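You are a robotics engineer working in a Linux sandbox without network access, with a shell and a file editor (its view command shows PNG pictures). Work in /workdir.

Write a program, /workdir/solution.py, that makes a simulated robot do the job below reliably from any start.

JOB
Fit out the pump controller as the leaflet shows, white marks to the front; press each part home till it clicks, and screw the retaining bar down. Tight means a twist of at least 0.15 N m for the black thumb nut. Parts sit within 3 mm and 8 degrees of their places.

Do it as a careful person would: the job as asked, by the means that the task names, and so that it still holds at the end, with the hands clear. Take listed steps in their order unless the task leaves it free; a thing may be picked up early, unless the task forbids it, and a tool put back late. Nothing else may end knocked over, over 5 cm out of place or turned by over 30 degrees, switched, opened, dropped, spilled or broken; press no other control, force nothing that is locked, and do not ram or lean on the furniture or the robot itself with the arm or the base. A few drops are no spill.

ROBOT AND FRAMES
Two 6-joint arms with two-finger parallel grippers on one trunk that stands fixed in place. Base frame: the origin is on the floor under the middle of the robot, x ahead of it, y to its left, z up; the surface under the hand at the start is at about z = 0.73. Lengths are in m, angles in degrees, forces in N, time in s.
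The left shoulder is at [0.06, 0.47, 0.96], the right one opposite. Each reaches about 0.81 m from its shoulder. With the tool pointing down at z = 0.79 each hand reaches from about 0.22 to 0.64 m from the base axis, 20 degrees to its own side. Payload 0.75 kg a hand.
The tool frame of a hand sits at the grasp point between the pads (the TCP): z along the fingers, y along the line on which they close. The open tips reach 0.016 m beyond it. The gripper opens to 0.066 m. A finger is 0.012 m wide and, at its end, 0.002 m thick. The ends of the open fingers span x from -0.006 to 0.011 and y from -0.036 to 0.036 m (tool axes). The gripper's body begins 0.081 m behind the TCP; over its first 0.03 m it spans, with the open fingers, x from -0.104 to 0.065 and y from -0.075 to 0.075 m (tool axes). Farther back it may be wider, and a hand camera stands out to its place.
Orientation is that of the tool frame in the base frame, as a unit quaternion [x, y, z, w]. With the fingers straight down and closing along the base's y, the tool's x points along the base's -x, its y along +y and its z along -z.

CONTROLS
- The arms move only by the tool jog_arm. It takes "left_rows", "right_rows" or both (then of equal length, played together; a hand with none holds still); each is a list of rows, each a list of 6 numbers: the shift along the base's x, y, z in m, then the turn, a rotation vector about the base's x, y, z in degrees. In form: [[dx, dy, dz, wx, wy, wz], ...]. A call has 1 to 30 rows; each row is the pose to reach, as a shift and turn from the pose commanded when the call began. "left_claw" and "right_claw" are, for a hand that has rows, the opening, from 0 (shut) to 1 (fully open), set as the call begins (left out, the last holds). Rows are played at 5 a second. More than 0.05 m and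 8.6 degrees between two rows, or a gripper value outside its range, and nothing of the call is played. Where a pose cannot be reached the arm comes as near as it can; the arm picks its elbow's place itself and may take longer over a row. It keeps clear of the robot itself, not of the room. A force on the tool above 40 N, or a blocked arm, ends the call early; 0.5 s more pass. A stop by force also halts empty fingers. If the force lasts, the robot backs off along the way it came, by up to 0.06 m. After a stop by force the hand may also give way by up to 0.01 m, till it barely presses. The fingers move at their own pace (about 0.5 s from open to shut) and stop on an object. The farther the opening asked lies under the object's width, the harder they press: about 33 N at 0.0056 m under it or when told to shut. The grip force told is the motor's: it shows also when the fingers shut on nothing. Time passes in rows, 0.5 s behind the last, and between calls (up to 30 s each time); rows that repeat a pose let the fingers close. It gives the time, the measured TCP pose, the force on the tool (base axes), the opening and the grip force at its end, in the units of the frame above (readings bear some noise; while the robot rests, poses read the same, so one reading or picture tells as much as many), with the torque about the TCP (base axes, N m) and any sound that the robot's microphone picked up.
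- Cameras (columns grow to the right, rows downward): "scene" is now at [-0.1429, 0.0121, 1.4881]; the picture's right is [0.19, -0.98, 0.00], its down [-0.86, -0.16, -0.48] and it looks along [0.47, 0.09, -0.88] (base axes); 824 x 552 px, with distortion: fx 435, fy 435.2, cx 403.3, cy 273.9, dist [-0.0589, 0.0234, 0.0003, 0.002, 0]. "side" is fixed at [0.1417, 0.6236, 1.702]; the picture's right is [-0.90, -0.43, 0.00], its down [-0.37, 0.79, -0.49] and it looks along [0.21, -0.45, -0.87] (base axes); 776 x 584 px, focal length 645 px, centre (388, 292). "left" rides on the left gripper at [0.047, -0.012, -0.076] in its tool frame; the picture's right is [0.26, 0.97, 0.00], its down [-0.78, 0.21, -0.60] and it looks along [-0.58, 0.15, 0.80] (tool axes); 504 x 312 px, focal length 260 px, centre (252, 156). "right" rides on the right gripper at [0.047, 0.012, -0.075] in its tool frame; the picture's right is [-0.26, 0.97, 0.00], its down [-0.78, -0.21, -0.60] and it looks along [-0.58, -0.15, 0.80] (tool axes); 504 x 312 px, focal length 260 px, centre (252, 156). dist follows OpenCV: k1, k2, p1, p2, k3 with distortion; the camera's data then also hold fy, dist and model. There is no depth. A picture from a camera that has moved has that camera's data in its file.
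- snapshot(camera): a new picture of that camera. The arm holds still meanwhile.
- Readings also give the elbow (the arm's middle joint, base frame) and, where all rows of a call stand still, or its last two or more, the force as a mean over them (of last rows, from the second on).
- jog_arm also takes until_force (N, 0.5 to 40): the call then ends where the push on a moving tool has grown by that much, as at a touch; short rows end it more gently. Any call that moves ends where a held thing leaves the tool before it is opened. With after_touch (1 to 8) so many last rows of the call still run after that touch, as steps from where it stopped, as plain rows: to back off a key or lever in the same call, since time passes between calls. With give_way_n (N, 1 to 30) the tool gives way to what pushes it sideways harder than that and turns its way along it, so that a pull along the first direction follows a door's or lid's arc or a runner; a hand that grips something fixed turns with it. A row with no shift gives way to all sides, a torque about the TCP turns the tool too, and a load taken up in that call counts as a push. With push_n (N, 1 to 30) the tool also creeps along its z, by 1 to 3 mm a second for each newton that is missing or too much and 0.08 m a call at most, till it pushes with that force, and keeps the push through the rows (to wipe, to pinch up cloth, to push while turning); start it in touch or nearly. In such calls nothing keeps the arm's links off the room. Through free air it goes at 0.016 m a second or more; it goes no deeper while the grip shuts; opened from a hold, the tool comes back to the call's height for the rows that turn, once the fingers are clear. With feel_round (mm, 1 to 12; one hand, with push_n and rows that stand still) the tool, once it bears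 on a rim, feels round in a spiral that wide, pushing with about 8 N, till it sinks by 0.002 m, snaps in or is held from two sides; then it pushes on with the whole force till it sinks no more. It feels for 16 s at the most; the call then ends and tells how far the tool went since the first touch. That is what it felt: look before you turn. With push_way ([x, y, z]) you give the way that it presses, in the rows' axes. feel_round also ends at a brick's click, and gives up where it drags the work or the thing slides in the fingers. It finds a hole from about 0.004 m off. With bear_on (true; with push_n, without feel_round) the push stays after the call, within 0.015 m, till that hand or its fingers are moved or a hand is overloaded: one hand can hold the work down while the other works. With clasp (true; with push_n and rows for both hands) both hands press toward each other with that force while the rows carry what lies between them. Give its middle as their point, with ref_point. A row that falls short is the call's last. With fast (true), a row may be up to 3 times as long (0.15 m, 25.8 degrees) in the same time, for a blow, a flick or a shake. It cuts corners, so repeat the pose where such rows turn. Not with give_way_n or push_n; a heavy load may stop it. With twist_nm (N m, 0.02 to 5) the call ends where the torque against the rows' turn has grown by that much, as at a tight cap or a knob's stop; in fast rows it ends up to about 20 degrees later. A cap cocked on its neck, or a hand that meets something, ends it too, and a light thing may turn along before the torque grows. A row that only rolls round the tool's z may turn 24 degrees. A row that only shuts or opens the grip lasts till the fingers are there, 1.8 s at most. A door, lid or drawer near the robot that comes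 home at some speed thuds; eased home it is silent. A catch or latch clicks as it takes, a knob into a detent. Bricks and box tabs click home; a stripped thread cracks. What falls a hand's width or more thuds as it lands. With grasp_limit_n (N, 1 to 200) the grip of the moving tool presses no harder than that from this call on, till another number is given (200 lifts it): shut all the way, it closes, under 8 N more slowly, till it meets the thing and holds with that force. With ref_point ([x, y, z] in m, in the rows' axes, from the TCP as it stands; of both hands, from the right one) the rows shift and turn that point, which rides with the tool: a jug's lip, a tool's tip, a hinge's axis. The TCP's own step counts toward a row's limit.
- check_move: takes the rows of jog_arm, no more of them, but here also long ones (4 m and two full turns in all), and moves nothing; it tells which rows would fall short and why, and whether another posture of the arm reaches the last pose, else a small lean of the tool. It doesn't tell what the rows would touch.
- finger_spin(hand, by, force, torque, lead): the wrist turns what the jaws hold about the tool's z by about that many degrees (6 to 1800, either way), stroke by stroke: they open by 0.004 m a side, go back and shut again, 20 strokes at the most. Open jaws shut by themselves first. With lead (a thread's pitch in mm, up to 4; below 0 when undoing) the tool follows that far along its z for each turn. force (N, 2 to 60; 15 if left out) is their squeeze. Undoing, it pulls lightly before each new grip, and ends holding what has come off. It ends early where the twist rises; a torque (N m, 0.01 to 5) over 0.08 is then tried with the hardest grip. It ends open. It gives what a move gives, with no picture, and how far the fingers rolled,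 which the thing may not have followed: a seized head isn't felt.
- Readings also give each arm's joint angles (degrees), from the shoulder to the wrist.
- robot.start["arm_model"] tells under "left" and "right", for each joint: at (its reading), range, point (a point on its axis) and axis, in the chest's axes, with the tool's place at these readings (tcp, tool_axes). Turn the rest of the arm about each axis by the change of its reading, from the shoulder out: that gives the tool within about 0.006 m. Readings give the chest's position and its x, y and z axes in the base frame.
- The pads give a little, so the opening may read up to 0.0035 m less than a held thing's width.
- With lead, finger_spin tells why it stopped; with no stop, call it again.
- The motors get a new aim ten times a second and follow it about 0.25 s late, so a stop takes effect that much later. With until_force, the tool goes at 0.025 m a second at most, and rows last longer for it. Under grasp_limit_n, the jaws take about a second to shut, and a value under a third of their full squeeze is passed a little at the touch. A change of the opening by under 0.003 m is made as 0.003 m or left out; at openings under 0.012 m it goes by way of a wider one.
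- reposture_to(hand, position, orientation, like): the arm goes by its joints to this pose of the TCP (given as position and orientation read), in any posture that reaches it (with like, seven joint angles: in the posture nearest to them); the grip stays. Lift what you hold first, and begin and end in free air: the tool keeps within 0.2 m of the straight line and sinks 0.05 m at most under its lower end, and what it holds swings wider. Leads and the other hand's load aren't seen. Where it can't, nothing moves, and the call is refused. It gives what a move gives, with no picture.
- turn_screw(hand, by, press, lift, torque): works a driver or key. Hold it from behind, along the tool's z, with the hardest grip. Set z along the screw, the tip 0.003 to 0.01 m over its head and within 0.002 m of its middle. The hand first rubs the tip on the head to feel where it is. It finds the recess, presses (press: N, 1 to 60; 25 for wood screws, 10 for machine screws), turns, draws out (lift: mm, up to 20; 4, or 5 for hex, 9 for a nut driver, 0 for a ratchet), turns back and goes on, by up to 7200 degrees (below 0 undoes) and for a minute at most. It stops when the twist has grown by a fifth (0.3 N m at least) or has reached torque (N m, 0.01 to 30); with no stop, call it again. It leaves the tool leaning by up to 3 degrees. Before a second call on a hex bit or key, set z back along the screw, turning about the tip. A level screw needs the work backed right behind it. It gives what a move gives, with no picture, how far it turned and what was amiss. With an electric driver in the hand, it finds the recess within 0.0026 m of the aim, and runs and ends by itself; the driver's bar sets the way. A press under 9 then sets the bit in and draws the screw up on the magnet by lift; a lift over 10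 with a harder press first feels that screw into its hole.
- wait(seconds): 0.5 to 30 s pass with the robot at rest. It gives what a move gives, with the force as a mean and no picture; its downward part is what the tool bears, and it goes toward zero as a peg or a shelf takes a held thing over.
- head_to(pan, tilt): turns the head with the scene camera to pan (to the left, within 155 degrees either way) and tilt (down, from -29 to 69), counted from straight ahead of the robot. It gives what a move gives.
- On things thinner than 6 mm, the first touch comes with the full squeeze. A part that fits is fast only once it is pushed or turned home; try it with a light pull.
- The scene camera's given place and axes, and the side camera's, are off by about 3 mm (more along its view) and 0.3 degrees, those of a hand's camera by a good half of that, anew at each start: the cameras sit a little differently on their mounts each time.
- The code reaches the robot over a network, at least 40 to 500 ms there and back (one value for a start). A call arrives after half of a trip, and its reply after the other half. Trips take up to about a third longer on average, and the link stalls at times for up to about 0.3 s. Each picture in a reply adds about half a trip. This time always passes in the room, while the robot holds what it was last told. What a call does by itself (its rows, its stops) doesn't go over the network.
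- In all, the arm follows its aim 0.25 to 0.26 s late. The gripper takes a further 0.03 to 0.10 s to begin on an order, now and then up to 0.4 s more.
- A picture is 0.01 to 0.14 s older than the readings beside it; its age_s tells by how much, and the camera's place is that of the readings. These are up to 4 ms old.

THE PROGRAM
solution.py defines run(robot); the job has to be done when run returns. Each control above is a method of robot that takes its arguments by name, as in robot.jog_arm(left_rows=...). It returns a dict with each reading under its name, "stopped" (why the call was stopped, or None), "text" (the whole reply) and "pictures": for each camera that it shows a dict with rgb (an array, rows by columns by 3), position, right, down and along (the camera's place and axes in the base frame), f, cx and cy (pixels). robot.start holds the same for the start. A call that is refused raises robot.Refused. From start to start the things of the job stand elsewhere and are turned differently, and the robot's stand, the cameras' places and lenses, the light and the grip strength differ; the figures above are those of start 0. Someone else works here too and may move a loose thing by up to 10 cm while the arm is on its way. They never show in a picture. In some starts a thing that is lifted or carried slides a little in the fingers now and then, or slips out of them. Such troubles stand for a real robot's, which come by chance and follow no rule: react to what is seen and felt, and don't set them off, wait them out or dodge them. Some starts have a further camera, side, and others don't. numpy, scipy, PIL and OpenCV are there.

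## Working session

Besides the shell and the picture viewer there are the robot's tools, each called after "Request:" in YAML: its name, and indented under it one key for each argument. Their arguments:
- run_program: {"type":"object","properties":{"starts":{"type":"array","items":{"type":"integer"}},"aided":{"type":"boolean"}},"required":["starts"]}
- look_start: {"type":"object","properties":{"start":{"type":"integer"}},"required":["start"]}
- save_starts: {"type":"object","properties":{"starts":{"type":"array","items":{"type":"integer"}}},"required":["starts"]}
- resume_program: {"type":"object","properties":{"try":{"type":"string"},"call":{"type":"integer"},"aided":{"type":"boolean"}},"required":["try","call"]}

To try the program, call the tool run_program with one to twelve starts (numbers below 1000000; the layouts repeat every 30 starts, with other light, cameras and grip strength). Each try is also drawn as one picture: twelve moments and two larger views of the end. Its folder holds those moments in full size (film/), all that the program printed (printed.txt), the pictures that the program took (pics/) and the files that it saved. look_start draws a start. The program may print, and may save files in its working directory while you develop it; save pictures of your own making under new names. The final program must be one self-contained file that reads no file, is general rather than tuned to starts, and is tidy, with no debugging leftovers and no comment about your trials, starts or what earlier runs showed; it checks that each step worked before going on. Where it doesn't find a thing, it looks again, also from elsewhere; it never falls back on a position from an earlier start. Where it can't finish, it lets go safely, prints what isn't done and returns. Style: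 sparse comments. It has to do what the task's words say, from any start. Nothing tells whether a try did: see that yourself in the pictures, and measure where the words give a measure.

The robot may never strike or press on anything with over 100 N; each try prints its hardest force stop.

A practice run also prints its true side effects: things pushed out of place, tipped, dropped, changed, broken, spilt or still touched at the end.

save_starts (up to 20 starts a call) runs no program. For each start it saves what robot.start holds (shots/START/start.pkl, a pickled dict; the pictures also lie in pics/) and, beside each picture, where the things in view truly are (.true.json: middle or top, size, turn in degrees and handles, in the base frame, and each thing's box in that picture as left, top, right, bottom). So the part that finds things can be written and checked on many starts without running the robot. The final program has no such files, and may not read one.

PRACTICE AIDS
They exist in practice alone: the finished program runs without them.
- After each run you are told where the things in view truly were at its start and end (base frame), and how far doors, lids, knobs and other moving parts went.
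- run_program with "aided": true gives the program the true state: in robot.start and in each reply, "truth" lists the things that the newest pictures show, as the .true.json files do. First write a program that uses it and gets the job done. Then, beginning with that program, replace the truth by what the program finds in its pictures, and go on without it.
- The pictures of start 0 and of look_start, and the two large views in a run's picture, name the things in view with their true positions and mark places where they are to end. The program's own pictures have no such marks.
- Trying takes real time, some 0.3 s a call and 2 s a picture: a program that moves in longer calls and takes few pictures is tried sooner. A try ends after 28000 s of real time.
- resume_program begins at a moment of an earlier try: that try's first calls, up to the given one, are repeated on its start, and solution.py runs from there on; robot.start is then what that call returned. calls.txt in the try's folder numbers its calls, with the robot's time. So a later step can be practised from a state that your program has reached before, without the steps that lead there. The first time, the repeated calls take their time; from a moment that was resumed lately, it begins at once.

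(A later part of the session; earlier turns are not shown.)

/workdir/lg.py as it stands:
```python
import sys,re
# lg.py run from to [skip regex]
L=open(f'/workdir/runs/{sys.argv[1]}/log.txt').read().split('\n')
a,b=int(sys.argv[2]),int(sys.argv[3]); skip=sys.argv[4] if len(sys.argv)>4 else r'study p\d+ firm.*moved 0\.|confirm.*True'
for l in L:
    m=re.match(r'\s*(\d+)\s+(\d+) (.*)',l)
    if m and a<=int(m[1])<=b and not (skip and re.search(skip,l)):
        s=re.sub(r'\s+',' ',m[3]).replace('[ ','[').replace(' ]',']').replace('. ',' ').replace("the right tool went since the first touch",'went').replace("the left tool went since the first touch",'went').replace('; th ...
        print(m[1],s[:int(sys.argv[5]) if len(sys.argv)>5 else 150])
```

Request:
run_program:
  starts: [13,15,16,17,18,19,20,21]

```text
start 13: the program ran to its end; ended at 1483 s after 417 calls; force stops 0; side effects: none; picture: runs/036_start13/film.png
truly, at the start (base frame, m): retaining bar middle [0.287, 0.41, 0.756], turned -90.0 degrees; red plug-in card middle [0.417, 0.364, 0.793], turned -90.0 degrees; yellow plug-in card middle [0.417, 0.499, 0.793], turned -90.0 degrees; blue plug-in card middle [0.417, 0.411, 0.793], turned 90.0 degrees; black plug-in card middle [0.417, 0.319, 0.793], turned -90.0 degrees; orange plug-in card middle [0.417, 0.454, 0.793], turned -90.0 degrees; supply module middle [0.41, -0.366, 0.756], turned -90.0 degrees; amber relay middle [0.453, -0.245, 0.75], turned 71.0 degrees; amber relay middle [0.268, -0.098, 0.75], turned 105.0 degrees; green terminal plug middle [0.251, 0.014, 0.748], turned 15.0 degrees; grey terminal plug middle [0.27, -0.215, 0.748], turned -23.0 degrees; black thumb nut middle [0.337, -0.147, 0.747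], turned 81.0 degrees; black thumb nut middle [0.33, -0.219, 0.747], turned 29.0 degrees; controller frame middle [0.392, 0.1, 0.807], turned -90.0 degrees; controller kit board middle [0.362, 0.1, 0.745], turned -90.0 degrees; controller leaflet middle [0.707, 0.328, 0.863], turned -90.0 degrees
truly, at the end (base frame, m): retaining bar middle [0.287, 0.41, 0.756], turned -90.0 degrees; red plug-in card middle [0.374, 0.339, 0.819], turned -76.0 degrees; yellow plug-in card middle [0.417, 0.499, 0.793], turned -90.0 degrees; blue plug-in card middle [0.417, 0.411, 0.793], turned 90.0 degrees; black plug-in card middle [0.417, 0.318, 0.793], turned -90.0 degrees; orange plug-in card middle [0.417, 0.454, 0.793], turned -90.0 degrees; supply module middle [0.357, -0.435, 0.75], turned -65.0 degrees; amber relay middle [0.453, -0.245, 0.75], turned 71.0 degrees; amber relay middle [0.268, -0.098, 0.75], turned 105.0 degrees; green terminal plug middle [0.251, 0.014, 0.748], turned 15.0 degrees; grey terminal plug middle [0.27, -0.215, 0.748], turned -23.0 degrees; black thumb nut middle [0.337, -0.147, 0.747], turned 81.0 degrees; black thumb nut middle [0.33, -0.219, 0.747], turned 29.0 degrees
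417 calls 3408 s
done []

start 15: the program ran to its end; ended at 2294 s after 584 calls; force stops 0; side effects: none; picture: runs/036_start15/film.png
truly, at the start (base frame, m): retaining bar middle [0.287, 0.46, 0.756], turned -90.0 degrees; red plug-in card middle [0.417, 0.414, 0.793], turned -90.0 degrees; yellow plug-in card middle [0.417, 0.549, 0.793], turned -90.0 degrees; blue plug-in card middle [0.417, 0.461, 0.793], turned 90.0 degrees; black plug-in card middle [0.417, 0.369, 0.793], turned -90.0 degrees; orange plug-in card middle [0.417, 0.504, 0.793], turned -90.0 degrees; supply module middle [0.45, -0.287, 0.76], turned -79.0 degrees; amber relay middle [0.452, -0.085, 0.762], turned -90.0 degrees; amber relay middle [0.371, -0.192, 0.75], turned -104.0 degrees; green terminal plug middle [0.241, -0.043, 0.748], turned 20.0 degrees; grey terminal plug middle [0.329, -0.097, 0.748], turned -103.0 degrees; black thumb nut middle [0.258, -0.126, 0.747], turned -143.0 degrees; black thumb nut middle [0.389, -0.053, 0.747], turned 2.0 degrees; controller frame middle [0.392, 0.15, 0.807], turned -90.0 degrees; controller kit board middle [0.362, 0.15, 0.745], turned -90.0 degrees; controller leaflet middle [0.707, 0.378, 0.863], turned -90.0 degrees
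truly, at the end (base frame, m): retaining bar middle [0.287, 0.46, 0.756], turned -90.0 degrees; red plug-in card middle [0.392, 0.278, 0.819], turned -90.0 degrees; yellow plug-in card middle [0.418, 0.529, 0.81], turned -90.0 degrees; blue plug-in card middle [0.417, 0.461, 0.793], turned 90.0 degrees; black plug-in card middle [0.417, 0.369, 0.793], turned -90.0 degrees; orange plug-in card middle [0.417, 0.503, 0.793], turned -90.0 degrees; supply module middle [0.45, -0.287, 0.76], turned -79.0 degrees; amber relay middle [0.452, -0.085, 0.762], turned -90.0 degrees; amber relay middle [0.371, -0.192, 0.75], turned -104.0 degrees; green terminal plug middle [0.241, -0.043, 0.748], turned 20.0 degrees; grey terminal plug middle [0.328, -0.097, 0.748], turned -103.0 degrees; black thumb nut middle [0.258, -0.126, 0.747], turned -143.0 degrees; black thumb nut middle [0.389, -0.053, 0.747], turned 2.0 degrees; controller frame middle [0.392, 0.15, 0.807], turned -90.0 degrees
584 calls 4914 s
done ['red card']

start 16: the program ran to its end; ended at 4140 s after 1669 calls; force stops 36, the hardest at 54 N; side effects: none; picture: runs/036_start16/film.png
truly, at the start (base frame, m): retaining bar middle [0.287, 0.41, 0.756], turned -90.0 degrees; red plug-in card middle [0.417, 0.364, 0.793], turned -90.0 degrees; yellow plug-in card middle [0.417, 0.499, 0.793], turned -90.0 degrees; blue plug-in card middle [0.417, 0.411, 0.793], turned 90.0 degrees; black plug-in card middle [0.417, 0.319, 0.793], turned -90.0 degrees; orange plug-in card middle [0.417, 0.454, 0.793], turned -90.0 degrees; supply module middle [0.362, -0.36, 0.756], turned -90.0 degrees; amber relay middle [0.399, -0.211, 0.75], turned -151.0 degrees; amber relay middle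 [0.259, -0.208, 0.75], turned -8.0 degrees; green terminal plug middle [0.339, -0.166, 0.748], turned -155.0 degrees; grey terminal plug middle [0.326, -0.228, 0.748], turned 100.0 degrees; black thumb nut middle [0.342, -0.122, 0.747], turned -174.0 degrees; black thumb nut middle [0.244, 0.024, 0.747], turned 99.0 degrees; controller frame middle [0.392, 0.1, 0.807], turned -90.0 degrees; controller kit board middle [0.362, 0.1, 0.745], turned -90.0 degrees; controller leaflet middle [0.707, 0.328, 0.863], turned -90.0 degrees
truly, at the end (base frame, m): retaining bar middle [0.29, 0.409, 0.756], turned -90.0 degrees; red plug-in card middle [0.395, 0.226, 0.819], turned -90.0 degrees; yellow plug-in card middle [0.555, 0.317, 0.741], turned 179.0 degrees; blue plug-in card middle [0.394, 0.163, 0.819], turned -90.0 degrees; black plug-in card middle [0.394, 0.131, 0.819], turned -90.0 degrees; orange plug-in card middle [0.418, 0.388, 0.766], turned -92.0 degrees; supply module middle [0.363, -0.365, 0.756], turned -90.0 degrees; amber relay middle [0.4, -0.213, 0.75], turned -151.0 degrees; amber relay middle [0.261, -0.209, 0.75], turned -8.0 degrees; green terminal plug middle [0.34, -0.167, 0.748], turned -155.0 degrees; grey terminal plug middle [0.327, -0.229, 0.748], turned 100.0 degrees; black thumb nut middle [0.344, -0.123, 0.747], turned -174.0 degrees; black thumb nut middle [0.246, 0.023, 0.747], turned 99.0 degrees
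1669 calls 6589 s
done ['red card', 'blue card', 'black card']

start 17: the program ran to its end; ended at 1750 s after 439 calls; force stops 0; side effects: none; picture: runs/036_start17/film.png
truly, at the start (base frame, m): retaining bar middle [0.287, 0.46, 0.756], turned -90.0 degrees; red plug-in card middle [0.417, 0.414, 0.793], turned -90.0 degrees; yellow plug-in card middle [0.417, 0.549, 0.793], turned -90.0 degrees; blue plug-in card middle [0.417, 0.461, 0.793], turned 90.0 degrees; black plug-in card middle [0.417, 0.369, 0.793], turned -90.0 degrees; orange plug-in card middle [0.417, 0.504, 0.793], turned -90.0 degrees; supply module middle [0.359, -0.277, 0.76], turned -61.0 degrees; amber relay middle [0.298, -0.097, 0.75], turned 121.0 degrees; amber relay middle [0.254, -0.022, 0.75], turned 104.0 degrees; green terminal plug middle [0.338, -0.206, 0.748], turned -47.0 degrees; grey terminal plug middle [0.324, -0.161, 0.748], turned 24.0 degrees; black thumb nut middle [0.397, -0.168, 0.747], turned 49.0 degrees; black thumb nut middle [0.247, 0.039, 0.747], turned 156.0 degrees; controller frame middle [0.392, 0.15, 0.807], turned -90.0 degrees; controller kit board middle [0.362, 0.15, 0.745], turned -90.0 degrees
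truly, at the end (base frame, m): retaining bar middle [0.287, 0.46, 0.756], turned -90.0 degrees; red plug-in card middle [0.49, 0.395, 0.785], turned 178.0 degrees; yellow plug-in card middle [0.417, 0.549, 0.793], turned -90.0 degrees; blue plug-in card middle [0.417, 0.461, 0.793], turned 90.0 degrees; black plug-in card middle [0.417, 0.37, 0.793], turned -90.0 degrees; orange plug-in card middle [0.417, 0.504, 0.793], turned -90.0 degrees; supply module middle [0.359, -0.277, 0.76], turned -61.0 degrees; amber relay middle [0.298, -0.097, 0.75], turned 121.0 degrees; amber relay middle [0.254, -0.022, 0.75], turned 104.0 degrees; green terminal plug middle [0.338, -0.206, 0.748], turned -47.0 degrees; grey terminal plug middle [0.324, -0.161, 0.748], turned 24.0 degrees; black thumb nut middle [0.397, -0.168, 0.747], turned 49.0 degrees; black thumb nut middle [0.247, 0.039, 0.747], turned 156.0 degrees; controller frame middle [0.392, 0.15, 0.807], turned -90.0 degrees
439 calls 4087 s
done []

start 18: the program ran to its end; ended at 1573 s after 436 calls; force stops 0; side effects: none; picture: runs/036_start18/film.png
truly, at the start (base frame, m): retaining bar middle [0.287, 0.41, 0.756], turned -90.0 degrees; red plug-in card middle [0.417, 0.364, 0.793], turned -90.0 degrees; yellow plug-in card middle [0.417, 0.499, 0.793], turned -90.0 degrees; blue plug-in card middle [0.417, 0.411, 0.793], turned 90.0 degrees; black plug-in card middle [0.417, 0.319, 0.793], turned -90.0 degrees; orange plug-in card middle [0.417, 0.454, 0.793], turned -90.0 degrees; supply module middle [0.54, -0.261, 0.758], turned 0.0 degrees; amber relay middle [0.318, -0.13, 0.75], turned 170.0 degrees; amber relay middle [0.375, -0.252, 0.75], turned -43.0 degrees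; green terminal plug middle [0.405, -0.171, 0.748], turned 37.0 degrees; grey terminal plug middle [0.282, 0.023, 0.748], turned 115.0 degrees; black thumb nut middle [0.327, -0.195, 0.747], turned 10.0 degrees; black thumb nut middle [0.252, -0.169, 0.747], turned -151.0 degrees; controller frame middle [0.392, 0.1, 0.807], turned -90.0 degrees; controller kit board middle [0.362, 0.1, 0.745], turned -90.0 degrees; controller leaflet middle [0.707, 0.328, 0.863], turned -90.0 degrees
truly, at the end (base frame, m): retaining bar middle [0.287, 0.41, 0.756], turned -90.0 degrees; red plug-in card middle [0.341, 0.363, 0.8], turned -90.0 degrees; yellow plug-in card middle [0.417, 0.499, 0.793], turned -90.0 degrees; blue plug-in card middle [0.417, 0.411, 0.793], turned 90.0 degrees; black plug-in card middle [0.417, 0.319, 0.793], turned -90.0 degrees; orange plug-in card middle [0.417, 0.454, 0.793], turned -90.0 degrees; supply module middle [0.54, -0.261, 0.758], turned 0.0 degrees; amber relay middle [0.318, -0.13, 0.75], turned 170.0 degrees; amber relay middle [0.375, -0.252, 0.75], turned -43.0 degrees; green terminal plug middle [0.405, -0.171, 0.748], turned 37.0 degrees; grey terminal plug middle [0.282, 0.023, 0.748], turned 115.0 degrees; black thumb nut middle [0.327, -0.195, 0.747], turned 10.0 degrees; black thumb nut middle [0.252, -0.169, 0.747], turned -151.0 degrees
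436 calls 3575 s
done []

start 19: the program ran to its end; ended at 2808 s after 737 calls; force stops 0; side effects: none; picture: runs/036_start19/film.png
truly, at the start (base frame, m): retaining bar middle [0.287, 0.31, 0.756], turned -90.0 degrees; red plug-in card middle [0.417, 0.264, 0.793], turned -90.0 degrees; yellow plug-in card middle [0.417, 0.399, 0.793], turned -90.0 degrees; blue plug-in card middle [0.417, 0.311, 0.793], turned 90.0 degrees; black plug-in card middle [0.417, 0.219, 0.793], turned -90.0 degrees; orange plug-in card middle [0.417, 0.354, 0.793], turned -90.0 degrees; supply module middle [0.371, -0.391, 0.76], turned 170.0 degrees; amber relay middle [0.327, -0.253, 0.75], turned 42.0 degrees; amber relay middle [0.432, -0.346, 0.75], turned 87.0 degrees; green terminal plug middle [0.375, -0.191, 0.748], turned 165.0 degrees; grey terminal plug middle [0.329, -0.325, 0.748], turned -81.0 degrees; black thumb nut middle [0.251, -0.222, 0.747], turned 149.0 degrees; black thumb nut middle [0.248, -0.145, 0.747], turned -107.0 degrees; controller frame middle [0.392, 0.0, 0.807], turned -90.0 degrees; controller kit board middle [0.362, 0.0, 0.745], turned -90.0 degrees; controller leaflet middle [0.707, 0.228, 0.863], turned -90.0 degrees
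truly, at the end (base frame, m): retaining bar middle [0.287, 0.31, 0.756], turned -90.0 degrees; red plug-in card middle [0.429, 0.126, 0.819], turned -97.0 degrees; yellow plug-in card middle [0.514, 0.542, 0.736], turned 154.0 degrees; blue plug-in card middle [0.416, 0.329, 0.807], turned 90.0 degrees; black plug-in card middle [0.423, 0.044, 0.835], turned 174.0 degrees; orange plug-in card middle [0.417, 0.357, 0.793], turned -90.0 degrees; supply module middle [0.371, -0.392, 0.76], turned 169.0 degrees; amber relay middle [0.327, -0.254, 0.75], turned 42.0 degrees; amber relay middle [0.432, -0.346, 0.75], turned 87.0 degrees; green terminal plug middle [0.375, -0.191, 0.748], turned 165.0 degrees; grey terminal plug middle [0.329, -0.325, 0.748], turned -81.0 degrees; black thumb nut middle [0.251, -0.222, 0.747], turned 149.0 degrees; black thumb nut middle [0.248, -0.145, 0.747], turned -107.0 degrees
737 calls 5328 s
done ['red card']

start 20: the program ran to its end; ended at 782 s after 368 calls; force stops 0; side effects: none; picture: runs/036_start20/film.png
truly, at the start (base frame, m): retaining bar middle [0.287, 0.31, 0.756], turned -90.0 degrees; red plug-in card middle [0.417, 0.264, 0.793], turned -90.0 degrees; yellow plug-in card middle [0.417, 0.399, 0.793], turned -90.0 degrees; blue plug-in card middle [0.417, 0.311, 0.793], turned 90.0 degrees; black plug-in card middle [0.417, 0.219, 0.793], turned -90.0 degrees; orange plug-in card middle [0.417, 0.354, 0.793], turned -90.0 degrees; supply module middle [0.491, -0.404, 0.76], turned -1.0 degrees; amber relay middle [0.414, -0.269, 0.75], turned -91.0 degrees; amber relay middle [0.297, -0.256, 0.75], turned 61.0 degrees; green terminal plug middle [0.253, -0.083, 0.748],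 turned 136.0 degrees; grey terminal plug middle [0.283, -0.308, 0.748], turned 124.0 degrees; black thumb nut middle [0.35, -0.253, 0.747], turned -55.0 degrees; black thumb nut middle [0.305, -0.21, 0.747], turned -30.0 degrees; controller frame middle [0.392, 0.0, 0.807], turned -90.0 degrees; controller kit board middle [0.362, 0.0, 0.745], turned -90.0 degrees
truly, at the end (base frame, m): retaining bar middle [0.389, 0.167, 0.804], turned 152.0 degrees; red plug-in card middle [0.392, 0.128, 0.819], turned -90.0 degrees; yellow plug-in card middle [0.392, 0.096, 0.819], turned -90.0 degrees; blue plug-in card middle [0.563, 0.186, 0.739], turned 180.0 degrees; black plug-in card middle [0.294, 0.278, 0.752], turned -90.0 degrees; orange plug-in card middle [0.392, 0.0, 0.819], turned -90.0 degrees; supply module middle [0.491, -0.404, 0.76], turned -2.0 degrees; amber relay middle [0.414, -0.269, 0.75], turned -91.0 degrees; amber relay middle [0.297, -0.256, 0.75], turned 61.0 degrees; green terminal plug middle [0.253, -0.083, 0.748], turned 136.0 degrees; grey terminal plug middle [0.283, -0.308, 0.748], turned 124.0 degrees; black thumb nut middle [0.35, -0.253, 0.747], turned -55.0 degrees; black thumb nut middle [0.305, -0.21, 0.747], turned -30.0 degrees
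368 calls 1666 s
done ['red card', 'yellow card', 'orange card']

start 21: the program ran to its end; ended at 2163 s after 664 calls; force stops 0; side effects: none; picture: runs/036_start21/film.png
truly, at the start (base frame, m): retaining bar middle [0.487, 0.31, 0.756], turned -90.0 degrees; red plug-in card middle [0.617, 0.264, 0.793], turned -90.0 degrees; yellow plug-in card middle [0.617, 0.399, 0.793], turned -90.0 degrees; blue plug-in card middle [0.617, 0.311, 0.793], turned 90.0 degrees; black plug-in card middle [0.617, 0.219, 0.793], turned -90.0 degrees; orange plug-in card middle [0.617, 0.354, 0.793], turned -90.0 degrees; supply module middle [0.47, -0.396, 0.76], turned -20.0 degrees; amber relay middle [0.474, -0.186, 0.75], turned -148.0 degrees; amber relay middle [0.556, -0.312, 0.75], turned -28.0 degrees; green terminal plug middle [0.454, -0.253, 0.748], turned -85.0 degrees; grey terminal plug middle [0.619, -0.252, 0.748], turned -180.0 degrees; black thumb nut middle [0.535, -0.247, 0.747], turned 45.0 degrees; black thumb nut middle [0.453, -0.033, 0.747], turned -101.0 degrees; controller frame middle [0.592, 0.0, 0.807], turned -90.0 degrees; controller kit board middle [0.562, 0.0, 0.745], turned -90.0 degrees
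truly, at the end (base frame, m): retaining bar middle [0.49, 0.31, 0.756], turned -92.0 degrees; red plug-in card middle [0.756, 0.173, 0.741], turned 165.0 degrees; yellow plug-in card middle [0.592, 0.096, 0.819], turned -90.0 degrees; blue plug-in card middle [0.681, 0.206, 0.793], turned 163.0 degrees; black plug-in card middle [0.617, 0.22, 0.793], turned -90.0 degrees; orange plug-in card middle [0.617, 0.354, 0.793], turned -90.0 degrees; supply module middle [0.47, -0.396, 0.76], turned -20.0 degrees; amber relay middle [0.474, -0.186, 0.75], turned -148.0 degrees; amber relay middle [0.556, -0.312, 0.75], turned -28.0 degrees; green terminal plug middle [0.454, -0.253, 0.748], turned -85.0 degrees; grey terminal plug middle [0.619, -0.252, 0.748], turned -180.0 degrees; black thumb nut middle [0.535, -0.247, 0.747], turned 45.0 degrees; black thumb nut middle [0.453, -0.033, 0.747], turned -101.0 degrees
664 calls 4445 s
done ['yellow card']
```

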